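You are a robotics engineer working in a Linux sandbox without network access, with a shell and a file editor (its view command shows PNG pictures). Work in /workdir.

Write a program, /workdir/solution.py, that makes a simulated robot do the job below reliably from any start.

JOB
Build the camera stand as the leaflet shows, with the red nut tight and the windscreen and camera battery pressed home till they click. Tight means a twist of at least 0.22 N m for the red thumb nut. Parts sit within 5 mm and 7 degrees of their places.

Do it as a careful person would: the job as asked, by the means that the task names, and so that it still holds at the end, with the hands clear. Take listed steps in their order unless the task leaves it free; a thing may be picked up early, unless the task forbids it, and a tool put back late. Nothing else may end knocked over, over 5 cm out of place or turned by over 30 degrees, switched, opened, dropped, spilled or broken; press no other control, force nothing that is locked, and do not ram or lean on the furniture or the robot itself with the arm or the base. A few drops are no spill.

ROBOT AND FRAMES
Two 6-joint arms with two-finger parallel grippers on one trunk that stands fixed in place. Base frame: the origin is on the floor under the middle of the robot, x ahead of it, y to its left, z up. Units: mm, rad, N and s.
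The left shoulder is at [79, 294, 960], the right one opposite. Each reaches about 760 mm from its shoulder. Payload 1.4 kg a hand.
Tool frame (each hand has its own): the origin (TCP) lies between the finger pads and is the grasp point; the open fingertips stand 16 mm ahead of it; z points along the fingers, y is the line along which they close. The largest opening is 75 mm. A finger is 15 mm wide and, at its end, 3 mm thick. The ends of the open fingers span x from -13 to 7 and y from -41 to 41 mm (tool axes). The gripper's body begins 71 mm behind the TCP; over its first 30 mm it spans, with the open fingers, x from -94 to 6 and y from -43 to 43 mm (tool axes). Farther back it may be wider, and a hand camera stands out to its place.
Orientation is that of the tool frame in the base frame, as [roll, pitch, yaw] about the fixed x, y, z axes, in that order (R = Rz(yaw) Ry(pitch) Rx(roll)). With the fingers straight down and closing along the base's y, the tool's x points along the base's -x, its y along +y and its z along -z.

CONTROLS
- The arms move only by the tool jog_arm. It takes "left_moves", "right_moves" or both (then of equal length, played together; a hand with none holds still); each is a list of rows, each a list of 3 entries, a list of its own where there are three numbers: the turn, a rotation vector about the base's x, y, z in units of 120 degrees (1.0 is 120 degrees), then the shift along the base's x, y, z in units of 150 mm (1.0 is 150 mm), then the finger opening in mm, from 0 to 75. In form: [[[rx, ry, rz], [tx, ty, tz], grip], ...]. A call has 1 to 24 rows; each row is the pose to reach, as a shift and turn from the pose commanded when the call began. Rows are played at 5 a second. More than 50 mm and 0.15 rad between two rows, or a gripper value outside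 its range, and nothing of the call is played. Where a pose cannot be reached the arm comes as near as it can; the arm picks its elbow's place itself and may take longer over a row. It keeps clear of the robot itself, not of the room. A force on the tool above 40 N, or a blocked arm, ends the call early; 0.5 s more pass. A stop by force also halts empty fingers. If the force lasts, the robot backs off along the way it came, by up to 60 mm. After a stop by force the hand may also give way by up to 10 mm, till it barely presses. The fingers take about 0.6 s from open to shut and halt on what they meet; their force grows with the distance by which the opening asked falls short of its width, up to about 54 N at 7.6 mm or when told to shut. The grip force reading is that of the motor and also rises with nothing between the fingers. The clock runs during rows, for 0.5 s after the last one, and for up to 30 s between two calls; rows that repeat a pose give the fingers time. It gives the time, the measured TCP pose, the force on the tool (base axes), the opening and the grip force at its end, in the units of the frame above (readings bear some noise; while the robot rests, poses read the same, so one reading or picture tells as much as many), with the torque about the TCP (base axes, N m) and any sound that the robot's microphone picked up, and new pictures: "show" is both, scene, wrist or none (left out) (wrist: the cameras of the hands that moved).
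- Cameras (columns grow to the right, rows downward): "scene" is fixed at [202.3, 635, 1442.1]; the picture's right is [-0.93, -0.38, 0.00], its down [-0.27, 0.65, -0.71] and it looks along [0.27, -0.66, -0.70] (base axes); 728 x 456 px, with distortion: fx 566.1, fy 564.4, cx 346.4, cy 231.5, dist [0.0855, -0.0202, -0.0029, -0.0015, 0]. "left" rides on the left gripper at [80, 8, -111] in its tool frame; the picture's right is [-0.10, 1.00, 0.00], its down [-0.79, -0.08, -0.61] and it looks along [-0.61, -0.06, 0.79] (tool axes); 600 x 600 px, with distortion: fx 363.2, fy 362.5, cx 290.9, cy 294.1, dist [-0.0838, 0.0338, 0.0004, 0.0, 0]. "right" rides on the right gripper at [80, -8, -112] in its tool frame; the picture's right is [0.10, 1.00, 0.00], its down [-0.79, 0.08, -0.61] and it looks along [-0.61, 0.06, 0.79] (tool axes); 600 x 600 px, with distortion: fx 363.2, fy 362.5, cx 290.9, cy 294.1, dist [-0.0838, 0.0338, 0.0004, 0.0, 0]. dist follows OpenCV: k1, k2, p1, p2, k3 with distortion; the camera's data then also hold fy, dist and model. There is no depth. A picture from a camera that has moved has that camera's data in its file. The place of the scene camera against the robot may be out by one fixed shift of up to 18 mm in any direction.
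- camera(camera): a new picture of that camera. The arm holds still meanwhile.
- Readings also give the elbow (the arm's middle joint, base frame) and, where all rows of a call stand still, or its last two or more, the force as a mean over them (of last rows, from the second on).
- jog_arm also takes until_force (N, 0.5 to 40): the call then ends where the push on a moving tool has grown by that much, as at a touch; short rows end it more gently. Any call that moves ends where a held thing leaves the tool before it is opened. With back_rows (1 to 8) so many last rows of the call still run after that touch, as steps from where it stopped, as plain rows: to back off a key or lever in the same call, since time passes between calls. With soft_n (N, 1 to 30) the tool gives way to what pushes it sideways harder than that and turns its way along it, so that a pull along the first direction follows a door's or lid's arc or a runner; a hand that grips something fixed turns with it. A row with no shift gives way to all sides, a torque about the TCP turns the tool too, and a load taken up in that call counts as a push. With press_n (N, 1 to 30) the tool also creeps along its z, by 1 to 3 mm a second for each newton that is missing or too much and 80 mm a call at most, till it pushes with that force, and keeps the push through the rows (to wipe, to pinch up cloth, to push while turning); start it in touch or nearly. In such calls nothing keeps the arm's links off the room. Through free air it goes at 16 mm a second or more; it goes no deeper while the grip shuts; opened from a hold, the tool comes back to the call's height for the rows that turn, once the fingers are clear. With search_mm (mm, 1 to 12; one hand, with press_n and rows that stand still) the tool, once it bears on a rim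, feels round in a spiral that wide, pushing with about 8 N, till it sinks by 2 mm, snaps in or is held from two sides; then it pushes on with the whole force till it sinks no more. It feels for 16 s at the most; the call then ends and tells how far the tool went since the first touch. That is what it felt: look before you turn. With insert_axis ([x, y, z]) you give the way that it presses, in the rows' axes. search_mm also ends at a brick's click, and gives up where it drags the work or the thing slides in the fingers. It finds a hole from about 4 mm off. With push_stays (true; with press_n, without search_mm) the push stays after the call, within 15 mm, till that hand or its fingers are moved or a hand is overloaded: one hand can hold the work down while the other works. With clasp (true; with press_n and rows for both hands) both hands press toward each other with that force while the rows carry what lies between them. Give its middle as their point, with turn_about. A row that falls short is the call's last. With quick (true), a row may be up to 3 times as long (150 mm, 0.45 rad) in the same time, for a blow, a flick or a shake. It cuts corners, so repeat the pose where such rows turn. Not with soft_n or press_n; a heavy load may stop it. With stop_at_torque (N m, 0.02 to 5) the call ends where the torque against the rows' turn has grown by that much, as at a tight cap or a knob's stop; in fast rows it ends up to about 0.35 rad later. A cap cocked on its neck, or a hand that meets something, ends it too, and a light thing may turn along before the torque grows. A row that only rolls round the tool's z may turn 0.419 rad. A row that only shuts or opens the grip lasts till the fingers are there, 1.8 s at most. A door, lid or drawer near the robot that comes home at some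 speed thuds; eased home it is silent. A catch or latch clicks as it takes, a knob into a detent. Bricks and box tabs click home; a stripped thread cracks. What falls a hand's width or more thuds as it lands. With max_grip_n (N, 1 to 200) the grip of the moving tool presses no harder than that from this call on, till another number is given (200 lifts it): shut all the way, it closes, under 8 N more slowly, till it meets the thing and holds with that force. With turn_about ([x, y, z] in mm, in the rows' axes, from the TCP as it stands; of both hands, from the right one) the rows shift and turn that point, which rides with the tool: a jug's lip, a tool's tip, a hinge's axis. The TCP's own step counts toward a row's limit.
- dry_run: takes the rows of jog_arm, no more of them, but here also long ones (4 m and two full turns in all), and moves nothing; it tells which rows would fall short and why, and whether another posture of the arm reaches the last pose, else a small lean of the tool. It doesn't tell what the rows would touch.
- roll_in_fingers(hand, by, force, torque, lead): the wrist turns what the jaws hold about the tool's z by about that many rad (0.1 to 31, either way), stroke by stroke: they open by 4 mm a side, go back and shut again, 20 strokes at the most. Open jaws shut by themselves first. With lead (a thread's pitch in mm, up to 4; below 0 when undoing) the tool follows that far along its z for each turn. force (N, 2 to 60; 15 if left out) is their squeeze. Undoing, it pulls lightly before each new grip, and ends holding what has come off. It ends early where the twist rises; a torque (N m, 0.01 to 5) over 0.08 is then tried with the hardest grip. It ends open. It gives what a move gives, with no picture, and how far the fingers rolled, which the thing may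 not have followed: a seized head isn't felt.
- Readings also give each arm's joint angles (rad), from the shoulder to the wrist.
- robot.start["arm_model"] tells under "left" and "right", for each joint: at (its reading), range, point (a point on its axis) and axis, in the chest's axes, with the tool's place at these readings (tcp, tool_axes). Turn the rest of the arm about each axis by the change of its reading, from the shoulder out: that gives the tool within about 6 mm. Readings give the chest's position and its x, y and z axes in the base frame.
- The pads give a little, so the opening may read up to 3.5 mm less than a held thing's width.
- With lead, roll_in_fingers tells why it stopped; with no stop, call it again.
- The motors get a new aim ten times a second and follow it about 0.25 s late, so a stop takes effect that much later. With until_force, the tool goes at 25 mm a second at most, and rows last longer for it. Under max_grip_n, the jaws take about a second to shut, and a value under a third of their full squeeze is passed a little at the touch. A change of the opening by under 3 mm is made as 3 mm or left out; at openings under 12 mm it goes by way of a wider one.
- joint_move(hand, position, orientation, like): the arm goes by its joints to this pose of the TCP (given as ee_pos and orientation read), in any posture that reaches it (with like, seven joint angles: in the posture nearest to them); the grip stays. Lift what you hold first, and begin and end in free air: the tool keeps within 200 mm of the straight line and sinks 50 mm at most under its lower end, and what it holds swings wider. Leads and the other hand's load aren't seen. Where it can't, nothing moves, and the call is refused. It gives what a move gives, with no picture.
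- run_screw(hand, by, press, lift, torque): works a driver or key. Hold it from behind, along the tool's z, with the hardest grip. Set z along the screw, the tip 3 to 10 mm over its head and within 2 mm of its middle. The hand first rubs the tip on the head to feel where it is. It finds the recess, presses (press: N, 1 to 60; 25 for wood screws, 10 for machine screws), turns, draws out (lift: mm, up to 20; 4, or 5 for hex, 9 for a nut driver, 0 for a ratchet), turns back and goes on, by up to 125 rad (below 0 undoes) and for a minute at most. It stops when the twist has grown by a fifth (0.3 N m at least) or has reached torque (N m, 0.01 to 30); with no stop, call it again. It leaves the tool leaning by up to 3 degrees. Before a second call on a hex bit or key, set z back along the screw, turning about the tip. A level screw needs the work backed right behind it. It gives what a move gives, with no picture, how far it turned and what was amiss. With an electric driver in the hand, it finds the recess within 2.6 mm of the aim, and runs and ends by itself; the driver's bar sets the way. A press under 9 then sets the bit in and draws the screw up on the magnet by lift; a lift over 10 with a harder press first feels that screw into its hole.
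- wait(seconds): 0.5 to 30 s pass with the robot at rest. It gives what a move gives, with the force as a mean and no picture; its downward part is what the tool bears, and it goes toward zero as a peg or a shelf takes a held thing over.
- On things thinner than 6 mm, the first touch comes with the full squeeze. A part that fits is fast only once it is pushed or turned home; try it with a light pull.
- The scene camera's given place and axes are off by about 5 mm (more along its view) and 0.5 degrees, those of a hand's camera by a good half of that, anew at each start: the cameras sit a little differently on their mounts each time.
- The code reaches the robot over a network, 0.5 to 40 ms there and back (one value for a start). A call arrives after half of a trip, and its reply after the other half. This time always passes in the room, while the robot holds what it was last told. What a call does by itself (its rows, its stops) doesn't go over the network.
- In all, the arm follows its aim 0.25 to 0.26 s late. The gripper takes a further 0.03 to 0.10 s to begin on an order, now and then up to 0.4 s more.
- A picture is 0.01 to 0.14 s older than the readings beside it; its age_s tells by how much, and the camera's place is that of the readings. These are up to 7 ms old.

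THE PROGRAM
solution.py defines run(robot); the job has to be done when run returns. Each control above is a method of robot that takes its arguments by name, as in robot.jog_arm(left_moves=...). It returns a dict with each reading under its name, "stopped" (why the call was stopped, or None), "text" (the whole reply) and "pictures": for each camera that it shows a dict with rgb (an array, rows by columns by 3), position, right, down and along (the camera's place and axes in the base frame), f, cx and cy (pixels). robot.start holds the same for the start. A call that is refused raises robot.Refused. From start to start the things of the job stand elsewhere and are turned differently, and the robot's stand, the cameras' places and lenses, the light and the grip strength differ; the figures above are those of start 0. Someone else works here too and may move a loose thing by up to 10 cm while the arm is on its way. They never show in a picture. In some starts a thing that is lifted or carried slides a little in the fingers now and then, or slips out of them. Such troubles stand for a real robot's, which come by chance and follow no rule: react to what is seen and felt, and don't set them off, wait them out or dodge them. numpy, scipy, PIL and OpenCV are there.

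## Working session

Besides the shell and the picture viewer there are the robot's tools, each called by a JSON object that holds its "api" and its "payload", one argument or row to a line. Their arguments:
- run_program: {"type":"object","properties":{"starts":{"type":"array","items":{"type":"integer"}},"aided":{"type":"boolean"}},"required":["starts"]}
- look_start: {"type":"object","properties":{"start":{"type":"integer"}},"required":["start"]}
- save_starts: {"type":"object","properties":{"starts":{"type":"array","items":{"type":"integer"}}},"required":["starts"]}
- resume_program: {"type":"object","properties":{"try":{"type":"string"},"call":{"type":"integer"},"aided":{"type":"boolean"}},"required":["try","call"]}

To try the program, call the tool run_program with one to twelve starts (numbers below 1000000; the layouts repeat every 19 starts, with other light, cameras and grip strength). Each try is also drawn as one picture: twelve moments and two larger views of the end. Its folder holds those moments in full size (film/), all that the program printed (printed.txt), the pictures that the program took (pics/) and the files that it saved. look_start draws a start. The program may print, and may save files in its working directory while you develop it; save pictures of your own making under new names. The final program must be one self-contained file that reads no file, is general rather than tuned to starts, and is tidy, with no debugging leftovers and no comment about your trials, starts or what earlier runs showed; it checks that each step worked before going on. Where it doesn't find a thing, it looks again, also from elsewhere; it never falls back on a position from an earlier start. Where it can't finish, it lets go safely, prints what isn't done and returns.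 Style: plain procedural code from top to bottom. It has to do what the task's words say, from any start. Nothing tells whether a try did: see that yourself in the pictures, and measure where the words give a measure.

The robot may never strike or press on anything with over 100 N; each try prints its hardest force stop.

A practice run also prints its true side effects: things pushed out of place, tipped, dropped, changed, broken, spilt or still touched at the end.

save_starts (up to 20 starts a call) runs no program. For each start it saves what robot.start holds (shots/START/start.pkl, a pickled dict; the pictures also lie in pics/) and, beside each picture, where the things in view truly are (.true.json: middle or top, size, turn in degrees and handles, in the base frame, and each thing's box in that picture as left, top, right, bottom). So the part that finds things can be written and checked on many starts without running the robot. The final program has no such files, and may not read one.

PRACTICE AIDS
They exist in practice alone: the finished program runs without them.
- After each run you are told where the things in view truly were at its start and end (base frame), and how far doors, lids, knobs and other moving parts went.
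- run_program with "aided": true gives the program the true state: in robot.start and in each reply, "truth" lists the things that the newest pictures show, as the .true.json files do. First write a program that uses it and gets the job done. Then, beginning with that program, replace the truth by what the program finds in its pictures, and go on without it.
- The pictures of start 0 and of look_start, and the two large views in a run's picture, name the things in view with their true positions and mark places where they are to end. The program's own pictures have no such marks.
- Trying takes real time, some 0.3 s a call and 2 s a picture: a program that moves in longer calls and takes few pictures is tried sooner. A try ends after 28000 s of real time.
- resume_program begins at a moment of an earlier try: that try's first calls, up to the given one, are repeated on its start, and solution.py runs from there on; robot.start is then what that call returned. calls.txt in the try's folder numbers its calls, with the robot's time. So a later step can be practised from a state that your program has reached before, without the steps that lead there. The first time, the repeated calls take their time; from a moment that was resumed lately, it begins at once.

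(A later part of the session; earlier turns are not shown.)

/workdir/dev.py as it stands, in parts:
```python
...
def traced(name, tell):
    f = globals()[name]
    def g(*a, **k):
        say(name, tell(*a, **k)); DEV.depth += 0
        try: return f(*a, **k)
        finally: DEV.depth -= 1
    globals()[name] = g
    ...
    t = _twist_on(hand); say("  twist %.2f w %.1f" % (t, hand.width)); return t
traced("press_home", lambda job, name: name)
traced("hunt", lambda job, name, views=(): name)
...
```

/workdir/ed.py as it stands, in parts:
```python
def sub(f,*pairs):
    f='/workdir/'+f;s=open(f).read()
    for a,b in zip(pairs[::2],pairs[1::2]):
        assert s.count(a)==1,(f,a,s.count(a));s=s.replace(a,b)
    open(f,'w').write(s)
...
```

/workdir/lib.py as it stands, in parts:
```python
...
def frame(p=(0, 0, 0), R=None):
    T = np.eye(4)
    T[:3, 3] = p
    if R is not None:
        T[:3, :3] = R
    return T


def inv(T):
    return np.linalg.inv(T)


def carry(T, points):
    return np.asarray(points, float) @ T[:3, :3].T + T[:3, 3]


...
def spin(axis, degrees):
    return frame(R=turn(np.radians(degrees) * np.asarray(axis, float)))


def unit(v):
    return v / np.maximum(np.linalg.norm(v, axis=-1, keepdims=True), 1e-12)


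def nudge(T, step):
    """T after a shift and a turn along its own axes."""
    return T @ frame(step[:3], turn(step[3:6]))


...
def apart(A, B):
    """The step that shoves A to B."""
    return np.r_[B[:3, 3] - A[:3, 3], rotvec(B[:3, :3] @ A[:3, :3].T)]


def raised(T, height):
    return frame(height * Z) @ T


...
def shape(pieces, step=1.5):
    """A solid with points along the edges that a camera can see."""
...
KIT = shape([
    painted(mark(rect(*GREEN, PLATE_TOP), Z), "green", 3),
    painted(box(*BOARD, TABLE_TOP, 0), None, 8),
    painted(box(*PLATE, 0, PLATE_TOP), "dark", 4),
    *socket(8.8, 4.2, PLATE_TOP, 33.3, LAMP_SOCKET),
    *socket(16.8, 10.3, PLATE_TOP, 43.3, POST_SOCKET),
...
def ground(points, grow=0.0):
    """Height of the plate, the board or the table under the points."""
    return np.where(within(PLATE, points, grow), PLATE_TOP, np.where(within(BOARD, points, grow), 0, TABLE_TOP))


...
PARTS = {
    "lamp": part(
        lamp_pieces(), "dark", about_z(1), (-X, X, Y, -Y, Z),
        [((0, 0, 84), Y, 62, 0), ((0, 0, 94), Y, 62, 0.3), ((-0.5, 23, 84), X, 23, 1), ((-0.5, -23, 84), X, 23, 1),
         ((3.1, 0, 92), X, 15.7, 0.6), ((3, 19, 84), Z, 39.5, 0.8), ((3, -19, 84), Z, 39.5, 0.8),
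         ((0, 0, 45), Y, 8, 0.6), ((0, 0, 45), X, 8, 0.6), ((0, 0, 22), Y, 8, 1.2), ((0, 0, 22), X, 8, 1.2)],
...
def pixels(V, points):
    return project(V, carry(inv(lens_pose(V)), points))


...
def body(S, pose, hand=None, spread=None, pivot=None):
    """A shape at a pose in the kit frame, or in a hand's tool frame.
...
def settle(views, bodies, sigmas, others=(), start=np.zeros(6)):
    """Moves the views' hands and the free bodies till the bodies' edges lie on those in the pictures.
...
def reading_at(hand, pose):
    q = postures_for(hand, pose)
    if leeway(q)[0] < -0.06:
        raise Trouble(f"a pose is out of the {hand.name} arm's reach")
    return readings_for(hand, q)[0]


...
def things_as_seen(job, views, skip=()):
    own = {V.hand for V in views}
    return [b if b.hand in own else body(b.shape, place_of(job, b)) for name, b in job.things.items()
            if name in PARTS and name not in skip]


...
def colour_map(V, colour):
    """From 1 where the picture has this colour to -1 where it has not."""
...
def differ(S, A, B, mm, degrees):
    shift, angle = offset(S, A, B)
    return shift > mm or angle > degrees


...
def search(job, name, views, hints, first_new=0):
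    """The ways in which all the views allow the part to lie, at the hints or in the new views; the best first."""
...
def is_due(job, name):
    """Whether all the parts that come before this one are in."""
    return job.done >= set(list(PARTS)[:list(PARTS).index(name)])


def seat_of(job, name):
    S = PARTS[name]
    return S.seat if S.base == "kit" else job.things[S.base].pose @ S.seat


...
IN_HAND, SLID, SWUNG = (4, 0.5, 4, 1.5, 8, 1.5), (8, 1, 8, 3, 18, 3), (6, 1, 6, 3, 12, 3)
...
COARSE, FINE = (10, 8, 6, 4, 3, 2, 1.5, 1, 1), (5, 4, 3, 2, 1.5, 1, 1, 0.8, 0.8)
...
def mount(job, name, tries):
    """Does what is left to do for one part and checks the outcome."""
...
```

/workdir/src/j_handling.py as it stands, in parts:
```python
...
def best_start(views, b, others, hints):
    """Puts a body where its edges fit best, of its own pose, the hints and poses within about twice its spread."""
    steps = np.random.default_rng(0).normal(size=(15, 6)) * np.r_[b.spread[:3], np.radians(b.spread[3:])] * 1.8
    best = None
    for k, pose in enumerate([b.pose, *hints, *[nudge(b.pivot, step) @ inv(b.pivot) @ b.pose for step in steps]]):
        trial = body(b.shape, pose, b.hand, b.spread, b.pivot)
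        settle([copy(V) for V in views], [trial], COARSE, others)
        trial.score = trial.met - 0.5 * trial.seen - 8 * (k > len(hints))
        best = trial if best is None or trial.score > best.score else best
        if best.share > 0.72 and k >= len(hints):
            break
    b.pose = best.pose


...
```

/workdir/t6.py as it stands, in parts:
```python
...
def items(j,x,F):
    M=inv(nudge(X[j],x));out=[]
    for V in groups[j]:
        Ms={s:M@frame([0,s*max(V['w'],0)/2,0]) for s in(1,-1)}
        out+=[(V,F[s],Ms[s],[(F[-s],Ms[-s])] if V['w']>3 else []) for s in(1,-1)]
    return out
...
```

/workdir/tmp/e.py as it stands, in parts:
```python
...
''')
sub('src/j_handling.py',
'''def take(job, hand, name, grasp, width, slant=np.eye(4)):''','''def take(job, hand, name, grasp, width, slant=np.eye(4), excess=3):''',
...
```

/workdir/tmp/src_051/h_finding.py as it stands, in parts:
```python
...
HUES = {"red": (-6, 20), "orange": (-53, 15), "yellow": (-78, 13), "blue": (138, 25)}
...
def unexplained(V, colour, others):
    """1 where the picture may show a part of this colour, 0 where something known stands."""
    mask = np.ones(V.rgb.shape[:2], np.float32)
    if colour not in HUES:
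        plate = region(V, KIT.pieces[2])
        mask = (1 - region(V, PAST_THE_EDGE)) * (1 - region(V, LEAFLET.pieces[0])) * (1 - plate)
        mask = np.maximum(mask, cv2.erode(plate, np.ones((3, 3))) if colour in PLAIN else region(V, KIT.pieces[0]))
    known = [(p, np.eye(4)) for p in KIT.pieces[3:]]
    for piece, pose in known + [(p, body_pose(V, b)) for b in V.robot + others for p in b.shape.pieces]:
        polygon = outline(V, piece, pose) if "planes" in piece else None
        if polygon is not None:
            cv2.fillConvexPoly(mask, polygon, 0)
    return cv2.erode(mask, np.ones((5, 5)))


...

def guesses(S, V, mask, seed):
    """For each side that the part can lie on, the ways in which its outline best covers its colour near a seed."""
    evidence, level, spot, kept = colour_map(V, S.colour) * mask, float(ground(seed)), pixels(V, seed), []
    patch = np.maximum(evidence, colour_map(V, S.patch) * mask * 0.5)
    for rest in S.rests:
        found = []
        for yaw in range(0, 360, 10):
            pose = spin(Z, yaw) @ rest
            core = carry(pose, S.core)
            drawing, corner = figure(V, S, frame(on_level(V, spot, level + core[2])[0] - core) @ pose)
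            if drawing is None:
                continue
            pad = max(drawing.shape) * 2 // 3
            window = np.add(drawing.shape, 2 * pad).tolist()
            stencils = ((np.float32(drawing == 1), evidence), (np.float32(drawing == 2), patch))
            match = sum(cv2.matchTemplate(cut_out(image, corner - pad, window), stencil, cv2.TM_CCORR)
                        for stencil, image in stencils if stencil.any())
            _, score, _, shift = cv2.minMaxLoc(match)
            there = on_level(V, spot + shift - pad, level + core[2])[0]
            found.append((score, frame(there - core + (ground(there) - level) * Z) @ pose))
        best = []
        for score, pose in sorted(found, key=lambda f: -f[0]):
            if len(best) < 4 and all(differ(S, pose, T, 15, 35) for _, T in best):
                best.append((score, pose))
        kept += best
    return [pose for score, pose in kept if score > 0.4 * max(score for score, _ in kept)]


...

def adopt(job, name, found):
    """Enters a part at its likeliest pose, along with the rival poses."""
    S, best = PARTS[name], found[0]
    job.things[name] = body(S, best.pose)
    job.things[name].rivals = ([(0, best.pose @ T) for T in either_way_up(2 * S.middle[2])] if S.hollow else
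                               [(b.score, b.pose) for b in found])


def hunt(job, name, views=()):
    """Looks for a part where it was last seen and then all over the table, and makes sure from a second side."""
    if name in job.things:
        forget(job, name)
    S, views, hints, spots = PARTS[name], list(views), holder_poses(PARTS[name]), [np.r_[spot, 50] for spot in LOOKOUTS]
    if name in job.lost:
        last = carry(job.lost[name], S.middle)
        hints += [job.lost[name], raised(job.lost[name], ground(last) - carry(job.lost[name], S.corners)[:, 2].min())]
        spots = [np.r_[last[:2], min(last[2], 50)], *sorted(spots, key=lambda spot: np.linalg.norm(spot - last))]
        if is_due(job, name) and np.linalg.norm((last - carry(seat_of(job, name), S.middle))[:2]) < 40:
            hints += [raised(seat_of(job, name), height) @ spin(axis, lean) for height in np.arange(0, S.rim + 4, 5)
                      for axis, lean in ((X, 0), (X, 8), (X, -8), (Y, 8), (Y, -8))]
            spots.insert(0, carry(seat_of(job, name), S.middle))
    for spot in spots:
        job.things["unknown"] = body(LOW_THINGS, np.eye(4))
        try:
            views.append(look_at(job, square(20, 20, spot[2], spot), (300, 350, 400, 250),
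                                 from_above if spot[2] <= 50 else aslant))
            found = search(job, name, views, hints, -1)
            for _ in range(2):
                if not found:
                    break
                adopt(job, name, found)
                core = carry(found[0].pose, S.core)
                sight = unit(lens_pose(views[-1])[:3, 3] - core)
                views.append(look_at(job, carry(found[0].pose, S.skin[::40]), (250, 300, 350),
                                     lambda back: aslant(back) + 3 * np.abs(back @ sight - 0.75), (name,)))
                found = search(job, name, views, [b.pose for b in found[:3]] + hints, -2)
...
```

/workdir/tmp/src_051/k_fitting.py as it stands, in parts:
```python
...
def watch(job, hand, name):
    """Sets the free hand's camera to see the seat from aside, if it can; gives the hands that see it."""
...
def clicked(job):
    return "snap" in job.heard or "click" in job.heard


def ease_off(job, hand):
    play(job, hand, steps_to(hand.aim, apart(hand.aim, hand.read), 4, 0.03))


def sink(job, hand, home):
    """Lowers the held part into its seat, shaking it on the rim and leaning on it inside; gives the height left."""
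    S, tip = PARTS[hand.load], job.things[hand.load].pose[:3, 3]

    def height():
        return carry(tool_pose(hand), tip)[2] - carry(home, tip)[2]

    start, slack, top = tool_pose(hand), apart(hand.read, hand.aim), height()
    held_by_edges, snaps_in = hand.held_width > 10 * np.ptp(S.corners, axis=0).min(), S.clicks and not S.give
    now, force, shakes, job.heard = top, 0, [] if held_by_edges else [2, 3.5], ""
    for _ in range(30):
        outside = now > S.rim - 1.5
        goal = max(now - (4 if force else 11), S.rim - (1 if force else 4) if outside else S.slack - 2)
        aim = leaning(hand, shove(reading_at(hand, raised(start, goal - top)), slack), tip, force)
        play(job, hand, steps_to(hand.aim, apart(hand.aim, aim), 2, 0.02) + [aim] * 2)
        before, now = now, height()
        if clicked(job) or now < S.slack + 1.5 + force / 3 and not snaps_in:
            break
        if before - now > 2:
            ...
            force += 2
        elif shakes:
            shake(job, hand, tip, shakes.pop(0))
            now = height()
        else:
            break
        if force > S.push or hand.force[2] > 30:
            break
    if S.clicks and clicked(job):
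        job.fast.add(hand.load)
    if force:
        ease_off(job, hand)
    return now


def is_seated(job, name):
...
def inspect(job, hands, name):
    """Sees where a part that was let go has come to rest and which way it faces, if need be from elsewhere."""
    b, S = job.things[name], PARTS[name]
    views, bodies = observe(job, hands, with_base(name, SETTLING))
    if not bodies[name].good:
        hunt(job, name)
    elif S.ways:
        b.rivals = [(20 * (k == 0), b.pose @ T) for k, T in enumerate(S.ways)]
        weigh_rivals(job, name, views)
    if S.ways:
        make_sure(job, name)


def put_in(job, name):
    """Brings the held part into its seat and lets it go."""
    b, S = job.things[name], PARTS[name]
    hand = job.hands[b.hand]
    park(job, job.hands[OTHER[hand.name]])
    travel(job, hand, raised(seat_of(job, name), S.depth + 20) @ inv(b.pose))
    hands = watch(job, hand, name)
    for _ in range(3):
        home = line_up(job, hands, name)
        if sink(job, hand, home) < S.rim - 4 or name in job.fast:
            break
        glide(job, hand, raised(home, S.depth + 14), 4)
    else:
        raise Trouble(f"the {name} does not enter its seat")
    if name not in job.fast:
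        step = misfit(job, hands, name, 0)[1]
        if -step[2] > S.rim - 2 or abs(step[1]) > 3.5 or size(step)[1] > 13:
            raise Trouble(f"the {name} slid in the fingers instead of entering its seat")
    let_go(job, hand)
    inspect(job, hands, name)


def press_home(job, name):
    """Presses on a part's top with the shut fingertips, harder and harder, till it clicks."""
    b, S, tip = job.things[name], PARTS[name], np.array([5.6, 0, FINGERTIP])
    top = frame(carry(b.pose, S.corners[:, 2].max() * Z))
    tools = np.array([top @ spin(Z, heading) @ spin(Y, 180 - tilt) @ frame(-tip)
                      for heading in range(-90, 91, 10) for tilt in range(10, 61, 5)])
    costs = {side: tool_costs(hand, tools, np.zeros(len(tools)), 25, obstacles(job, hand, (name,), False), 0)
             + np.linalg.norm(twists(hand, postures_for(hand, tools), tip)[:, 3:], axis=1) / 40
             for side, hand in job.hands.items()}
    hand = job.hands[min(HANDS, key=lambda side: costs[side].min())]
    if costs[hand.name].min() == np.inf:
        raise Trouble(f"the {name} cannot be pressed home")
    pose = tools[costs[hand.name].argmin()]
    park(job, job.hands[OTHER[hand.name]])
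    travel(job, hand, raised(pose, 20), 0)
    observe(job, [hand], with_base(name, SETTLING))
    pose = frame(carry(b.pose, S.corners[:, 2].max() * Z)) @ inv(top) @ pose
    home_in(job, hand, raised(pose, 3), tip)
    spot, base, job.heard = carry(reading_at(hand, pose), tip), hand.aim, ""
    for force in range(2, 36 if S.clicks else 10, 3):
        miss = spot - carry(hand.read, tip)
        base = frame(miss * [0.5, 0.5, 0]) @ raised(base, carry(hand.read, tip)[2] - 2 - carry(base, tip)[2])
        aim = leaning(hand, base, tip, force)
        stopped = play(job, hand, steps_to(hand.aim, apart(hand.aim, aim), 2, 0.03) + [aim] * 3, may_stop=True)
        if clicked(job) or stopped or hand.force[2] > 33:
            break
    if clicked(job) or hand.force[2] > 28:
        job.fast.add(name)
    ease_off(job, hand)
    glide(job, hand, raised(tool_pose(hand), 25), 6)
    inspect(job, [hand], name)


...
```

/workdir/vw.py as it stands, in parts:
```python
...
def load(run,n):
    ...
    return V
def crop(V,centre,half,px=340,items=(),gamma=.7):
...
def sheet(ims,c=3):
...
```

View /workdir/tmp/m.png

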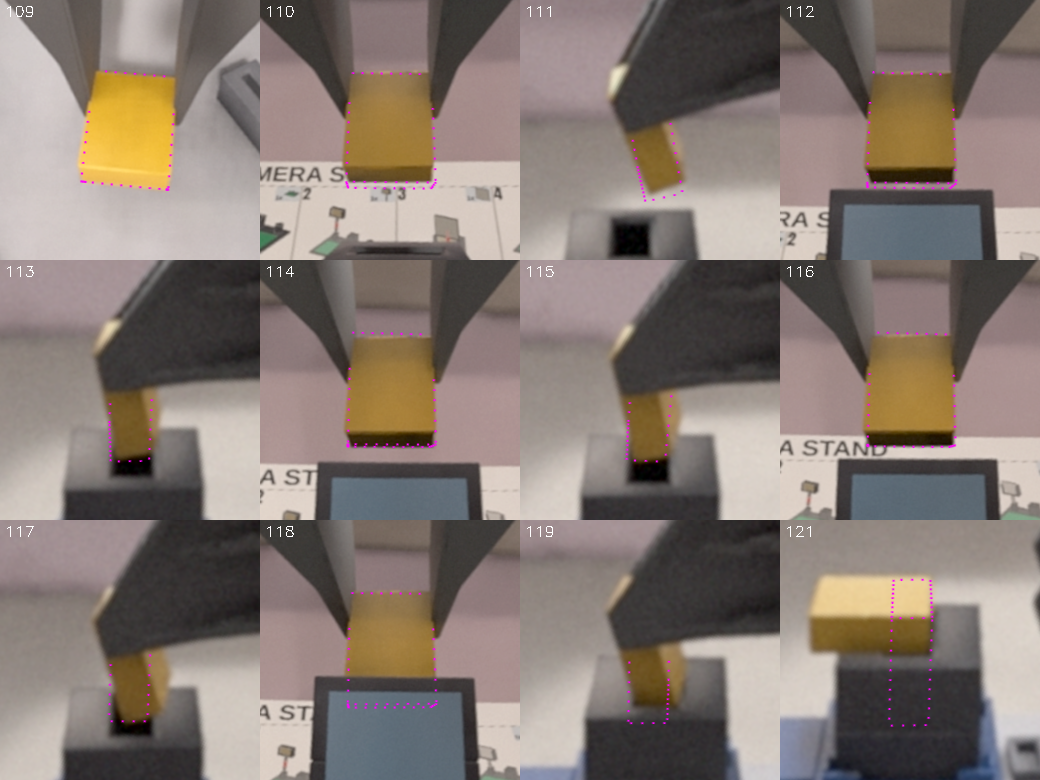

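```bash
cd /workdir && cat > tmp/q3.py <<'E'
import sys; sys.path.insert(0,'.')
from vw import *
S=PARTS['battery']
ims=[]
for pair in ((110,111),(112,113),(116,117)):
    views=[load('051_start168',n) for n in pair]
    th=views[0].things
    h,p,T=th['battery']
    others=[body(KIT,np.eye(4))]+[body(PARTS[n],t[2]) for n,t in th.items() if n!='battery']
    res=[]
    rng=np.random.default_rng(1)
    for k in range(60):
        step=rng.normal(size=6)*np.r_[5,0.5,5,np.radians([1.5,14,1.5])]*(k>0)
        t=body(S,nudge(np.eye(4),step)@p,h,IN_HAND,np.eye(4))
        vs=[copy(V) for V in views]
        settle(vs,[t],COARSE,others)
        res.append((t.met-0.5*t.seen,t.share,t.seen,t.pose,vs))
    res.sort(key=lambda r:-r[0])
    print(pair)
    for r in res[:12]:
        d=apart(p,r[3]); print('%.0f %.2f %d'%r[:3],d[:3],np.degrees(d[3:]))
    r=res[0]
    for V in r[4]:
        T=r[4][0].tool@r[3]
        ims.append(crop(V,carry(T,S.middle),40,260,[(S,T)]))
sheet(ims,4)
E
python tmp/q3.py
```

```text
(110, 111)
44 0.80 147 [-2.53  0.01 -1.39] [ 0.   11.35 -0.44]
44 0.80 147 [-2.5  -0.04 -1.45] [ 0.27 11.54 -0.01]
42 0.79 147 [-2.56 -0.02 -1.39] [-0.73 11.53 -0.83]
42 0.81 136 [-2.4  -0.13 -1.79] [-0.16 12.82 -0.79]
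40 0.77 149 [-2.57 -0.19 -1.29] [ 0.8  10.93 -0.66]
39 0.78 140 [-0.08  0.05  0.1 ] [-1.16  0.53 -0.93]
38 0.77 143 [ 0.02  0.04 -0.05] [-0.01 -0.42  0.37]
38 0.78 139 [-0.06  0.11  0.11] [-1.63  0.54 -0.55]
38 0.78 139 [-0.09  0.09  0.13] [-1.54  0.57 -0.61]
36 0.75 147 [-2.49 -0.25 -1.45] [ 1.14 11.72 -0.57]
36 0.75 146 [-2.53 -0.22 -1.41] [ 1.2  12.32 -0.46]
35 0.75 140 [-0.12  0.12  0.21] [-0.69 -0.35  0.01]
(112, 113)
42 0.75 168 [-1.53 -0.32 -3.23] [ 4.52 14.83  0.57]
28 0.70 135 [-5.42  0.12 -0.25] [-1.98 -7.08 -1.46]
26 0.69 143 [-5.3   0.36 -0.55] [-1.45 -7.66  0.01]
26 0.69 141 [-5.25  0.21 -0.62] [-1.   -7.48 -0.04]
26 0.68 139 [-1.92 -0.15 -2.4 ] [ 1.03 13.07 -0.86]
24 0.70 123 [-0.19 -0.19  0.3 ] [-1.42  0.71 -1.26]
24 0.76 95 [0.67 0.13 0.24] [ 1.03 -6.26  1.5 ]
24 0.72 113 [-0.08 -0.02  0.19] [-1.92  1.19 -0.94]
24 0.69 126 [-0.08 -0.01  0.15] [-0.23 -1.01  0.1 ]
24 0.66 152 [-2.13 -0.27 -1.84] [ 0.87 11.83 -1.36]
23 0.71 112 [-0.12 -0.07  0.19] [-1.22  1.46 -1.36]
23 0.71 110 [0.63 0.13 0.4 ] [ 0.51 -6.41  1.09]
(116, 117)
44 0.78 160 [ 0.36 -0.54 -5.43] [ 4.68 20.72  0.34]
36 0.74 155 [ 0.04 -0.52 -4.92] [ 3.67 18.46 -0.3 ]
31 0.78 112 [ 0.57 -0.04  0.09] [-2.12  2.09 -1.17]
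30 0.74 129 [0.4  0.02 0.13] [-1.99  2.18 -1.09]
30 0.74 129 [-0.02  0.    0.5 ] [-1.85 -1.84 -0.66]
29 0.75 118 [-0.24 -0.04  1.21] [-1.93 -0.85 -1.66]
26 0.71 127 [0.01 0.01 0.5 ] [-0.27 -1.53 -0.09]
26 0.74 110 [-0.1  -0.06  0.36] [-2.15  0.44 -1.43]
25 0.70 128 [ 0.11 -0.    0.21] [ 0.2  -1.47  0.07]
24 0.69 127 [0.01 0.03 0.54] [ 0.01 -1.5  -0.13]
24 0.69 127 [ 0.01 -0.06  0.57] [ 0.32 -1.1  -0.68]
24 0.71 112 [ 0.03 -0.06  0.46] [-1.83 -2.51 -0.57]
```

View /workdir/tmp/m.png

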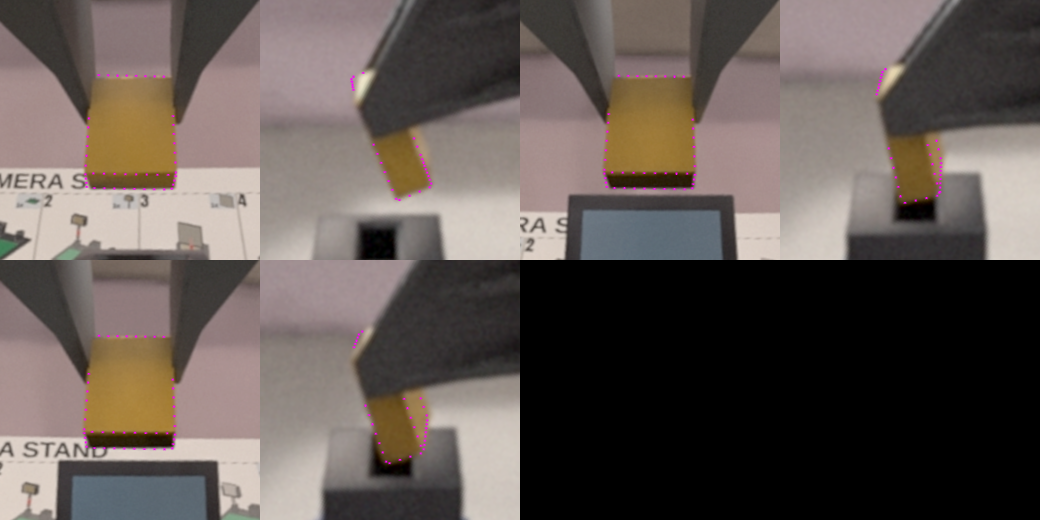

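```bash
cd /workdir && cat > tmp/q4.py <<'E'
import re,glob,numpy as np,collections
D=collections.defaultdict(list)
for f in sorted(glob.glob('runs/04[679]*/log.txt')+glob.glob('runs/051*/log.txt')+glob.glob('runs/03[578]*/log.txt')):
    L=open(f).read().split('\n')
    for a,b in zip(L,L[1:]):
        if ' misfit ' in b and ' misfit 0 ' not in b:
            m=re.findall(r'(\w+) (\d\.\d\d)/(\d+)',a)
            if m: D[m[-1][0]].append((float(m[-1][1]),f.split('/')[1],a.split()[2]))
for k,v in D.items():
    s=np.array([x[0] for x in v]); print(k,len(s),np.percentile(s,[0,1,5,25,50,75]), sorted(v)[:8] if k=='battery' else '')
E
python tmp/q4.py
```

```text
lamp 167 [0.75   0.7766 0.81   0.86   0.9    0.92  ] 
diffuser 197 [0.71   0.7396 0.81   0.88   0.92   0.96  ] 
microphone 167 [0.61 0.63 0.68 0.74 0.76 0.79] 
windscreen 174 [0.73 0.73 0.77 0.81 0.85 0.89] 
post 166 [0.55   0.65   0.7425 0.86   0.89   0.92  ] 
arm 154 [0.77   0.7753 0.79   0.82   0.84   0.86  ] 
nut 151 [0.79  0.83  0.86  0.9   0.93  0.945] 
camera 165 [0.63  0.692 0.772 0.84  0.87  0.9  ] 
battery 213 [0.56   0.5912 0.68   0.9    0.94   0.97  ] [(0.56, '035_start57', 'o133'), (0.58, '035_start57', 'o131'), (0.59, '035_start57', 'o150'), (0.6, '051_start168', 'o115'), (0.62, '035_start57', 'o135'), (0.62, '035_start57', 'o144'), (0.62, '035_start57', 'o146'), (0.64, '035_start57', 'o129')]
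```

```bash
cd /workdir && cat > tmp/q5.py <<'E'
import sys,re; sys.path.insert(0,'.')
from vw import *
S=PARTS['battery']
cases=[]
for f in sorted(glob.glob('runs/04[679]*/log.txt')+glob.glob('runs/051*/log.txt')+glob.glob('runs/03[578]*/log.txt')):
    L=open(f).read().split('\n')
    for a,b in zip(L,L[1:]):
        if ' misfit ' in b and ' misfit 0 ' not in b:
            m=re.findall(r'(\w+) (\d\.\d\d)/(\d+)',a)
            if m and m[-1][0]=='battery' and float(m[-1][1])<0.87 and a.count('kit')==2: cases.append((f.split('/')[1],int(a.split()[2][1:]),float(m[-1][1])))
print(len(cases))
ims=[]
for run,n,share in cases:
    try: views=[load(run,k) for k in (n-1,n)]
    except Exception as e: print(run,n,'x'); continue
    th=views[0].things
    h,p,T=th['battery']
    others=[body(KIT,np.eye(4))]+[body(PARTS[k],t[2]) for k,t in th.items() if k!='battery']
    res=[]
    rng=np.random.default_rng(0)
    for k in range(41):
        step=rng.normal(size=6)*np.r_[IN_HAND[:3],np.radians(IN_HAND[3:])]*(k>0)*(1.8 if k%2 else 1)
        t=body(S,nudge(np.eye(4),step)@p,h,IN_HAND,np.eye(4))
        vs=[copy(V) for V in views]
        settle(vs,[t],COARSE,others)
        res.append((t.met-0.5*t.seen,t.share,t.seen,t.pose,vs,k))
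    r0=res[0]
    res.sort(key=lambda r:-r[0]); r=res[0]; d=apart(p,r[3])
    near=[x[5] for x in res if not differ(S,x[3],r[3],1.5,3)]
    print(run,n,share,'| own %.0f %.2f best %.0f %.2f %d'%(r0[0],r0[1],*r[:3]),d[:3].round(1),np.degrees(d[3:]).round(0),sorted(near)[:6],len(near))
    if r[0]>r0[0]+5 and len(ims)<24:
        for rr in (r0,r):
            V=rr[4][1]; T=rr[4][0].tool@rr[3]
            ims.append(crop(V,carry(T,S.middle),35,170,[(S,T)])); cv2.putText(ims[-1],f'{run[-6:]} {n} {rr[0]:.0f}',(2,12),0,0.4,(255,255,255))
sheet(ims,6)
E
time python tmp/q5.py
```

```text
31
035_start56 122 0.85 | own 74 0.94 best 76 0.97 163 [-0.2  0.   0.4] [-3. -0. -2.] [0, 4, 10, 13, 16, 17] 11
035_start57 129 0.64 | own 14 0.59 best 38 0.72 171 [-2.1 -0.3 -4.8] [ 0. 21.  0.] [5, 37] 2
035_start57 131 0.58 | own -10 0.44 best 48 0.77 179 [  2.   -0.9 -11. ] [ 1. 28. -2.] [37] 1
035_start57 133 0.56 | own 1 0.51 best 28 0.64 201 [  1.2  -0.6 -10.8] [-0. 23. -2.] [37] 1
035_start57 135 0.62 | own 20 0.62 best 21 0.65 138 [-8.9 -0.6 -1.8] [ 2. -2. -1.] [23] 1
035_start57 138 0.68 | own 10 0.60 best 30 0.84 87 [-28.3  -1.3  -9.4] [ -2. -40.  -2.] [39] 1
035_start57 140 0.74 | own 23 0.72 best 26 0.74 110 [-0.   0.1  0.1] [ 1. -0.  1.] [0, 5, 6, 14, 30, 35] 6
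035_start57 142 0.72 | own 18 0.71 best 24 0.79 84 [ 0.2  0.1 -0.4] [-1.  4.  0.] [22, 38, 40] 3
035_start57 144 0.62 | own 13 0.62 best 24 0.67 141 [3.5 0.2 2.9] [1. 4. 1.] [12, 22] 2
035_start57 146 0.62 | own 16 0.64 best 26 0.86 73 [-27.9  -1.1  -9.4] [ -2. -30.  -3.] [39] 1
035_start57 148 0.64 | own 17 0.65 best 26 0.68 141 [-1.1 -0.2 -1.4] [ 2. -0.  0.] [5, 14, 37] 3
035_start57 150 0.59 | own 16 0.63 best 48 0.78 174 [2.7 0.3 0.4] [-2. 24. -0.] [10] 1
035_start57 152 0.69 | own 14 0.69 best 20 0.72 95 [ 0.4 -0.1 -0.6] [2. 3. 1.] [15, 22, 38] 3
035_start61 103 0.76 | own 34 0.76 best 65 0.99 134 [0.1 0.3 0.3] [-2.  1. -1.] [4, 10, 12, 13, 17, 18] 12
046_start119 112 0.82 | own 62 0.86 best 72 0.92 171 [ 0.4 -0.2 -0.3] [-1.  3. -0.] [10, 22, 27] 3
047_start137 113 0.84 | own 54 0.86 best 62 0.95 138 [-0.2  0.3  0.5] [-2.  2. -2.] [2, 8, 10, 12, 16, 17] 16
049_start148 108 0.83 | own 46 0.84 best 62 0.89 157 [ 0.  -0.1  0.2] [2. 1. 1.] [0, 3, 4, 5, 6, 8] 20
049_start148 112 0.82 | own 48 0.81 best 62 0.91 153 [-0.6 -0.  -0.3] [0. 0. 0.] [0, 3, 4, 5, 6, 8] 26
049_start151 111 0.82 | own 72 0.91 best 76 0.94 172 [ 0.3 -0.2 -0.4] [ 2.  2. -0.] [0, 22, 30, 36, 37] 5
051_start168 111 0.75 | own 15 0.61 best 42 0.81 134 [-2.4 -0.3 -2. ] [ 3. 12. -0.] [5, 18, 37, 38] 4
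051_start168 113 0.68 | own 22 0.68 best 27 0.70 134 [-5.3  0.1 -0.5] [-3. -8. -1.] [2, 9, 21, 23, 25] 5
051_start168 115 0.6 | own 19 0.64 best 28 0.72 129 [0.2 0.4 0.7] [-2. -3. -0.] [0, 4, 8, 10, 12, 17] 8
051_start168 117 0.64 | own 24 0.69 best 60 0.88 159 [ 0.4 -0.6 -5.5] [ 6. 20.  0.] [37] 1
051_start172 110 0.72 | own 38 0.72 best 74 0.92 177 [ 1.7 -0.2 -0.2] [-1.  6. -1.] [10, 12, 22, 27, 28, 40] 6
051_start174 116 0.86 | own 58 0.87 best 70 0.86 195 [-0.1  0.1  0. ] [1. 1. 0.] [0, 3, 4, 5, 6, 8] 21
051_start174 120 0.81 | own 54 0.83 best 67 0.91 162 [ 0.  -0.2  0. ] [ 3. -2.  1.] [3, 4, 6, 9, 22, 32] 8
051_start174 122 0.84 | own 55 0.85 best 74 0.96 159 [ 0.1 -0.3  0.2] [ 3. -2.  1.] [3, 6, 9, 14, 15, 22] 9
051_start175 116 0.85 | own 48 0.85 best 61 0.85 172 [-0.1 -0.4 -0. ] [ 3. -1.  0.] [3, 6, 14, 15, 22, 32] 9
051_start175 118 0.85 | own 56 0.86 best 66 0.88 172 [-0.4 -0.4 -0.2] [ 3. -2. -0.] [3, 5, 6, 14, 15, 18] 12
051_start177 108 0.86 | own 61 0.84 best 76 0.94 175 [-1.   0.1 -0.6] [-1. -0. -1.] [0, 2, 5, 8, 9, 10] 20
051_start177 112 0.81 | own 58 0.82 best 74 0.93 175 [-0.1  0.  -1.2] [1. 4. 1.] [5, 6, 15, 16, 18, 25] 13
real	0m45.100s
user	0m44.806s
sys	0m0.276s
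```

View /workdir/tmp/m.png

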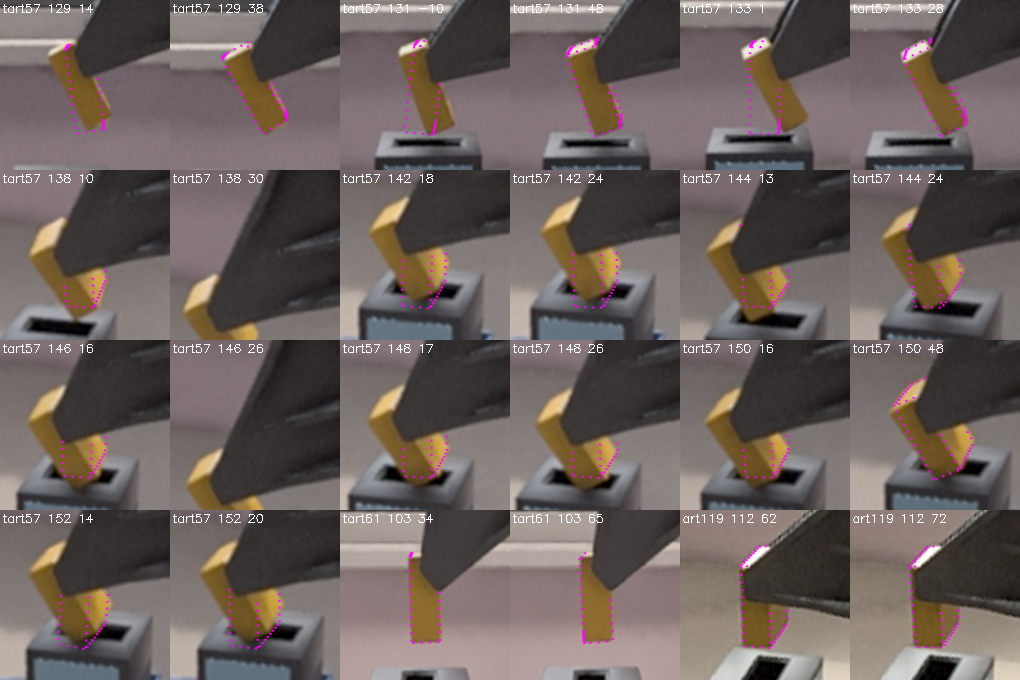

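```bash
cd /workdir && cat > tmp/q6.py <<'E'
import sys,re; sys.path.insert(0,'.')
from vw import *
S=PARTS['battery']
cases=[('035_start57',n) for n in (129,131,133,135,138,140,142,144,146,148,150,152)]+[('051_start168',n) for n in (111,113,115,117)]+[('051_start172',110),('035_start61',103),('046_start119',112)]
ims=[]
def tinted(V):
    W=copy(V); W.tone=cv2.merge([cv2.GaussianBlur(40*colour_map(V,S.colour),(0,0),1.0)]*3); return W
for run,n in cases:
    views=[load(run,k) for k in (n-1,n)]
    th=views[0].things
    h,p,T=th['battery']
    others=[body(KIT,np.eye(4))]+[body(PARTS[k],t[2]) for k,t in th.items() if k!='battery']
    def fit(pose,tint=False,spread=IN_HAND):
        t=body(S,pose,h,spread,np.eye(4))
        if tint:
            settle([tinted(V) for V in views],[t],(14,12,10,8,6,5,4,3,2),others)
            t=body(S,t.pose,h,IN_HAND,np.eye(4))
        vs=[copy(V) for V in views]
        settle(vs,[t],FINE if tint else COARSE,others)
        return (t.met-0.5*t.seen,t.share,t.seen,t.pose,vs)
    r0=fit(p)
    mid=frame(carry(p,S.middle)); sight=unit(mid[:3,3]-views[0].mount[:3,3])
    A=[fit(frame(s*sight)@mid@spin(Y,a)@inv(mid)@p) for a in (-24,-12,12,24) for s in (-5,0,5)]
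    A0=max(A[1::3],key=lambda r:r[0]); A1=max(A,key=lambda r:r[0])
    B=fit(p,True); B2=fit(p,True,SLID)
    print(run,n,*['| %.0f %.2f %3.0f'%(r[0],r[1],np.degrees(apart(p,r[3])[4])) for r in (r0,A0,A1,B,B2)])
    for rr in (A0,B2):
        V=rr[4][1]; T=rr[4][0].tool@rr[3]
        ims.append(crop(V,carry(T,S.middle),35,130,[(S,T)])); cv2.putText(ims[-1],f'{run[-3:]} {n} {rr[0]:.0f}',(2,12),0,0.4,(255,255,255))
sheet(ims,8)
E
time python tmp/q6.py
```

```text
035_start57 129 | 14 0.59  -0 | 74 0.92  22 | 74 0.92  22 | 13 0.58  -0 | 5 0.54  -1
035_start57 131 | -10 0.44   4 | 77 0.89  28 | 83 0.92  28 | 8 0.56   1 | -8 0.43   9
035_start57 133 | 1 0.51  -3 | 48 0.74  24 | 48 0.75  24 | 7 0.56  -2 | 6 0.55  -3
035_start57 135 | 20 0.62   1 | 22 0.65  15 | 34 0.72  15 | -3 0.48   4 | 3 0.52   2
035_start57 138 | 10 0.60  -1 | 59 0.81  31 | 62 0.82  31 | 18 0.64   1 | 47 0.78  24
035_start57 140 | 23 0.72  -0 | 16 0.65 -15 | 24 0.72  -1 | 20 0.77   0 | 20 0.76  -2
035_start57 142 | 18 0.71   0 | 24 0.68  16 | 24 0.68  16 | 18 0.72   1 | -8 0.43 -15
035_start57 144 | 13 0.62   2 | 68 0.86  32 | 68 0.86  32 | 22 0.66   3 | 44 0.76  25
035_start57 146 | 16 0.64  -0 | 60 0.82  34 | 60 0.82  34 | 18 0.73  -2 | 12 0.60 -11
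035_start57 148 | 17 0.65   0 | 72 0.94  30 | 72 0.94  30 | 18 0.74  -1 | 16 0.70  -6
035_start57 150 | 16 0.63  -0 | 73 0.91  31 | 73 0.91  31 | 50 0.79  24 | 78 0.98  28
035_start57 152 | 14 0.69  -1 | 18 0.72   8 | 28 0.70  16 | 10 0.64  -1 | -2 0.48  -0
051_start168 111 | 15 0.61  -1 | 41 0.78  12 | 45 0.80  12 | 22 0.64  -8 | 38 0.77   0
051_start168 113 | 22 0.68   0 | 24 0.66  15 | 29 0.69  13 | 22 0.67  -4 | 26 0.71   1
051_start168 115 | 19 0.64  -3 | 17 0.60  16 | 26 0.70  -4 | 10 0.58   2 | 20 0.66   1
051_start168 117 | 24 0.69  -1 | 42 0.77  20 | 42 0.77  20 | 32 0.75  -2 | 27 0.75   2
051_start172 110 | 38 0.72   0 | 70 0.89   8 | 76 0.93   8 | 77 0.94   6 | 74 0.92   6
035_start61 103 | 34 0.76  -1 | 50 0.86   0 | 54 0.90   0 | 36 0.76  -0 | 40 0.79   1
046_start119 112 | 62 0.86   0 | 76 0.94   3 | 76 0.94   3 | 58 0.84   0 | 58 0.85  -0
real	0m15.699s
user	0m15.598s
sys	0m0.282s
```

View /workdir/tmp/m.png

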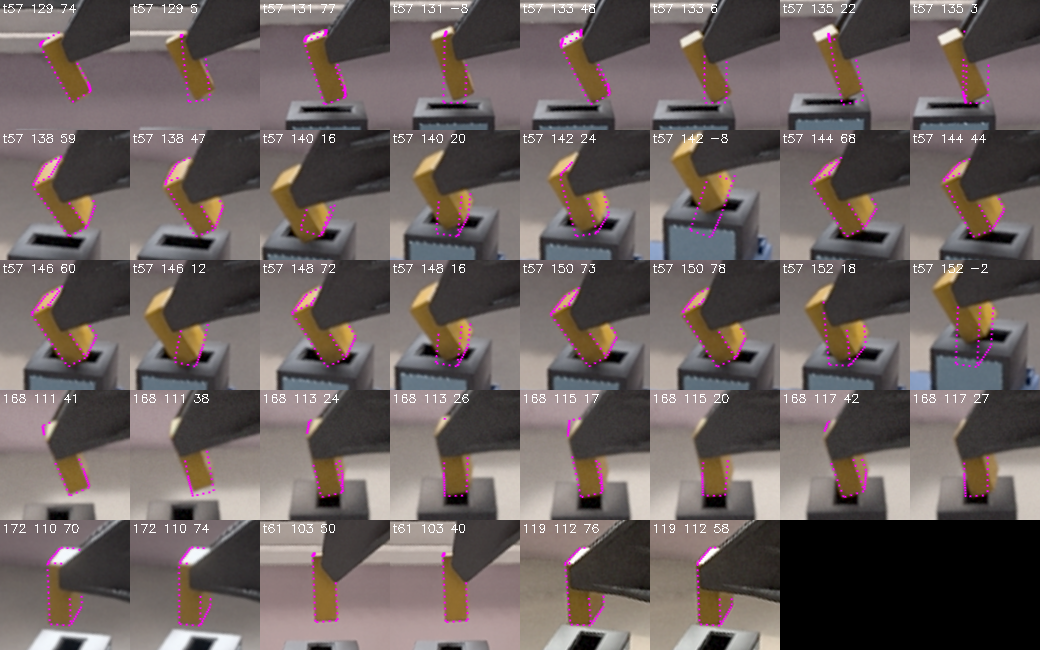

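```bash
cd /workdir && cat > tmp/q7.py <<'E'
import re,glob,numpy as np,collections
D=collections.defaultdict(list); P=collections.Counter(); N=0
for f in sorted(glob.glob('runs/04[679]*/log.txt')+glob.glob('runs/051*/log.txt')+glob.glob('runs/03[578]*/log.txt')):
    L=open(f).read().split('\n'); N+=1
    wait=False
    for i,a in enumerate(L):
        if ' press_home ' in a:
            name=a.split()[-1]; rest=[]
            for b in L[i+1:]:
                if 'DONE' in b or 'TROUBLE' in b: break
                rest.append(b)
            P[name,'snap' in ' '.join(rest)]+=1
            if name in('battery','windscreen') and 'snap' not in ' '.join(rest): print(f,a)
        if ' let_go ' in a: wait=True
        elif wait and re.search(r' o\d\d\d ',a):
            wait=False
            m=re.findall(r'(\w+) (\d\.\d\d)/(\d+)',a)
            if m and a.count('kit')==2: D[m[-1][0]].append((float(m[-1][1]),int(m[-1][2]),f.split('/')[1],a.split()[2]))
print(N,P)
for k,v in D.items():
    s=np.array([x[0] for x in v]); print(k,len(s),np.percentile(s,[0,1,5,25,50,75]), sorted(v)[:5] if k in('battery','windscreen') else '')
E
python tmp/q7.py; grep -n "def lift_for" -A12 src/i_grasps.py; grep -n "def is_due" -A5 src/*.py; grep -n "def choose_pick" -A45 src/i_grasps.py
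```

```text
runs/051_start168/log.txt [404 943s] press_home battery
72 Counter({('windscreen', True): 71, ('battery', True): 6, ('battery', False): 1})
lamp 72 [0.82   0.8271 0.8455 0.88   0.89   0.92  ] 
diffuser 72 [0.72   0.7555 0.78   0.89   0.95   0.9725] 
microphone 72 [0.8    0.8142 0.831  0.8675 0.89   0.91  ] 
windscreen 71 [0.89 0.89 0.9  0.93 0.94 0.97] [(0.89, 292, '046_start116', 'o061'), (0.89, 294, '037_start71', 'o051'), (0.89, 295, '046_start125', 'o056'), (0.9, 294, '046_start121', 'o053'), (0.9, 295, '047_start129', 'o053')]
post 71 [0.81  0.824 0.87  0.905 0.92  0.94 ] 
arm 71 [0.7   0.784 0.835 0.86  0.87  0.89 ] 
nut 71 [0.78  0.794 0.83  0.86  0.88  0.895] 
camera 71 [0.58  0.734 0.82  0.86  0.89  0.915] 
battery 69 [0.69   0.7716 0.818  0.92   0.94   0.97  ] [(0.69, 97, '051_start168', 'o121'), (0.81, 84, '051_start170', 'o120'), (0.81, 91, '047_start131', 'o125'), (0.81, 108, '049_start144', 'o119'), (0.83, 92, '037_start72', 'o120')]
92:def lift_for(job, name):
93-    """How far a part has to rise to be clear of its holder or its seat."""
94-    S, pose = PARTS[name], job.things[name].pose
95-    if S.holder and np.linalg.norm(carry(pose, S.middle)[:2] - S.holder[:2]) < 10 and abs(pose[2, 2]) > 0.9:
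96-        return S.holder[3] + 18
97-    if is_due(job, name) and offset(S, pose, seat_of(job, name))[0] < S.depth + 5:
98-        return S.depth + 18
99-    return FREE_LIFT
100-
101-
102-def free_spots(job, name, count):
103-    """Level spots on the plate or the board that are far from all else, the best first."""
104-    left, reach = job.hands["left"], min(PARTS[name].radius, 50) + 6
src/i_grasps.py:82:def is_due(job, name):
src/i_grasps.py-83-    """Whether all the parts that come before this one are in."""
src/i_grasps.py-84-    return job.done >= set(list(PARTS)[:list(PARTS).index(name)])
src/i_grasps.py-85-
src/i_grasps.py-86-
src/i_grasps.py-87-def seat_of(job, name):
239:def choose_pick(job, name):
240-    """The hand, the grasp, its width and the slant with which to pick a part up; None if no hand can."""
241-    b, S = job.things[name], PARTS[name]
242-    grasps = grasps_of(S)
243-    if S.round and abs(b.pose[2, 2]) < 0.9:
244-        b.pose = b.pose @ spin(Z, np.degrees(np.arctan2(b.pose[2, 1], b.pose[2, 0])))
245-    picks = {side: picking_costs(job, name, hand, grasps) for side, hand in job.hands.items()}
246-    first = {side: picks[side][0] for side in HANDS}
247-    if min(costs.min() for costs in first.values()) == np.inf:
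248-        return None
249-    values = {side: costs for side, (costs, _) in seating_costs(job, name, grasps).items()}
250-    for regrasps in range(3):
251-        totals = {side: first[side] + np.minimum(values[side], 5 * REGRASP) for side in HANDS}
252-        side = min(HANDS, key=lambda side: totals[side].min())
253-        k = totals[side].argmin()
254-        if totals[side][k] < REGRASP * (regrasps + 1.5) or regrasps == 2:
255-            break
256-        values = with_regrasp(job, name, grasps, values,
257-                              {side: np.minimum(first[side], grasps.costs + 20) for side in HANDS})
258-    b.pose = b.pose @ picks[side][1][k]
259-    return job.hands[side], grasps.poses[k], grasps.widths[k], picks[side][2][k]
260-
261-
262-def pinches(S, pose, count):
263-    """Random tool poses whose fingers close within 45 degrees of one of a part's grips; their widths and angles."""
264-    chance = np.random.default_rng(0)
265-    grips = [(carry(pose @ T, point), (pose @ T)[:3, :3] @ axis, width)
266-             for T in S.turns for point, axis, width, _ in S.grips]
267-    chosen = chance.integers(len(grips), size=count)
268-    points, axes, widths = (np.array(column, float) for column in zip(*grips))
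269-    turns = Rotation.random(count, chance)
270-    angles = np.degrees(np.arccos(np.minimum(np.abs((axes[chosen] * turns.apply(Y)).sum(1)), 1)))
271-    keep = np.flatnonzero((angles < 45) & (turns.apply(Z)[:, 2] < -0.3))
272-    tools, chosen = np.tile(np.eye(4), (len(keep), 1, 1)), chosen[keep]
273-    tools[:, :3, :3] = turns[keep].as_matrix()
274-    tools[:, :3, 3] = (points[chosen] + np.cross(axes[chosen], chance.normal(size=(len(keep), 3)) * 6)
275-                       - tools[:, :3, 2] * chance.uniform(3, 13, (len(keep), 1)))
276-    return tools, widths[chosen], angles[keep]
277-
278-
279-def choose_pinch(job, name):
280-    """A hand, a grasp and a width that are too crude to build with, but will do to lift a part."""
281-    b = job.things[name]
282-    tools, widths, angles = pinches(b.shape, b.pose, 400000)
283-    costs = np.array([tool_costs(hand, tools, widths, FREE_LIFT, None) for hand in job.hands.values()]) + angles / 20
284-    order = np.argwhere(costs < np.inf)[np.argsort(costs[costs < np.inf])]
```

```bash
cd /workdir && cat ed.py && cat > tmp/e1.py <<'E'
import sys; sys.path.insert(0,'.')
from ed import *
sub('src/h_finding.py',
'''    return cv2.erode(mask, np.ones((5, 5)))
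''','''    return np.maximum(cv2.erode(mask, np.ones((5, 5))), colour in HUES and colour_map(V, colour) > 0.9)
''',
'''def guesses(S, V, mask, seed):
    """For each side that the part can lie on, the ways in which its outline best covers its colour near a seed."""
    evidence, level, spot, kept = colour_map(V, S.colour) * mask, float(ground(seed)), pixels(V, seed), []
''','''def guesses(S, V, mask, seed, floor=ground):
    """For each side that the part can lie on, the ways in which its outline best covers its colour near a seed."""
    evidence, level, spot, kept = colour_map(V, S.colour) * mask, float(floor(seed)), pixels(V, seed), []
''',
'''(ground(there) - level) * Z) @ pose))''','''(floor(there) - level) * Z) @ pose))''',
'''def adopt(job, name, found):''',
'''def perched(job, name, V):
    """The ways in which a brightly coloured part that missed its seat may lie on top of the stand."""
    S, seat = PARTS[name], seat_of(job, name)[:3, 3]
    if S.colour not in HUES:
        return []
    mask = unexplained(V, S.colour, things_as_seen(job, [], (name,)))
    return [pose for top in (seat, seat + S.depth * Z) for pose in guesses(S, V, mask, top, lambda _: top[2])]


def adopt(job, name, found):''',
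'''    if name in job.lost:
        last =''','''    at_seat = False
    if name in job.lost:
        last =''',
'''        if is_due(job, name) and np.linalg.norm((last - carry(seat_of(job, name), S.middle))[:2]) < 40:
            hints += [raised(seat_of(job, name), height) @ spin(axis, lean) for height in np.arange(0, S.rim + 4, 5)
                      for axis, lean in ((X, 0), (X, 8), (X, -8), (Y, 8), (Y, -8))]
            spots.insert(0, carry(seat_of(job, name), S.middle))
''','''        at_seat = is_due(job, name) and np.linalg.norm((last - carry(seat_of(job, name), S.middle))[:2]) < 40
    if at_seat:
        hints += [raised(seat_of(job, name), height) @ spin(axis, lean) for height in np.arange(0, S.rim + 4, 5)
                  for axis, lean in ((X, 0), (X, 8), (X, -8), (Y, 8), (Y, -8))]
        spots.insert(0, carry(seat_of(job, name), S.middle))
''',
'''            found = search(job, name, views, hints, -1)
''','''            if at_seat and spot is spots[0]:
                hints += perched(job, name, views[-1])
            found = search(job, name, views, hints, -1)
''')
sub('src/j_handling.py',
'''    """Puts a body where its edges fit best, of its own pose, the hints and poses within about twice its spread."""
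    steps = np.random.default_rng(0).normal(size=(15, 6)) * np.r_[b.spread[:3], np.radians(b.spread[3:])] * 1.8
    best = None
    for k, pose in enumerate([b.pose, *hints, *[nudge(b.pivot, step) @ inv(b.pivot) @ b.pose for step in steps]]):
''','''    """Puts a body where its edges fit best: at its own pose, a hint, tilted in the fingers, or somewhere near."""
    steps = np.random.default_rng(0).normal(size=(15, 6)) * np.r_[b.spread[:3], np.radians(b.spread[3:])] * 1.8
    middle, best = frame(carry(b.pose, b.shape.middle)), None
    tilted = [middle @ spin(Y, angle) @ inv(middle) @ b.pose for angle in (12, -12, 24, -24, 36, -36) if b.hand]
    nearby = [nudge(b.pivot, step) @ inv(b.pivot) @ b.pose for step in steps]
    for k, pose in enumerate([b.pose, *hints, *tilted, *nearby]):
''',
'''        if best.share > 0.72 and k >= len(hints):''',
'''        if k >= len(hints) and best.share > (0.86 if k < len(hints) + len(tilted) else 0.72):''')
sub('src/k_fitting.py',
'''    now, force, shakes, job.heard = top, 0, [] if held_by_edges else [2, 3.5], ""
''','''    now, force, shakes = top, 0, [] if held_by_edges else [2, 3.5]
''',
'''    if S.clicks and clicked(job):
        job.fast.add(hand.load)
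    if force:
        ease_off(job, hand)
''','''    if force:
        ease_off(job, hand)
    if S.clicks and clicked(job):
        job.fast.add(hand.load)
''',
'''    if not bodies[name].good:
        hunt(job, name)
''','''    if not bodies[name].good or S.clicks and not clicked(job) and bodies[name].share < 0.78:
        hunt(job, name)
''',
'''    hands = watch(job, hand, name)
''','''    hands, job.heard = watch(job, hand, name), ""
''',
'''    spot, base, job.heard = carry(reading_at(hand, pose), tip), hand.aim, ""
''','''    spot, base = carry(reading_at(hand, pose), tip), hand.aim
''',
'''    if clicked(job) or hand.force[2] > 28:
        job.fast.add(name)
''','''    if clicked(job) or seen_well and hand.force[2] > 28:
        job.fast.add(name)
''',
'''def press_home(job, name):
    """Presses on a part's top with the shut fingertips, harder and harder, till it clicks."""
''','''def press_home(job, name, seen_well):
    """Presses on a part's top with the shut fingertips, harder and harder, till it clicks.

    A part that has been seen well in its seat and stands the hardest push was home already.
    """
''')
sub('src/z_run.py','press_home(job, name)','press_home(job, name, tries > 1)')
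sub('dev.py','traced("press_home", lambda job, name: name)','traced("press_home", lambda job, name, s: name)')
E
python tmp/e1.py && python mk.py && python lint.py
```

```text
def sub(f,*pairs):
    f='/workdir/'+f;s=open(f).read()
    for a,b in zip(pairs[::2],pairs[1::2]):
        assert s.count(a)==1,(f,a,s.count(a));s=s.replace(a,b)
    open(f,'w').write(s)
def cut(f,a,b,new):
    f='/workdir/'+f;s=open(f).read();i=s.index(a);j=s.index(b,i) if b else len(s);open(f,'w').write(s[:i]+new+s[j:])
unused global run
attrs never read set()
no docstring []
```

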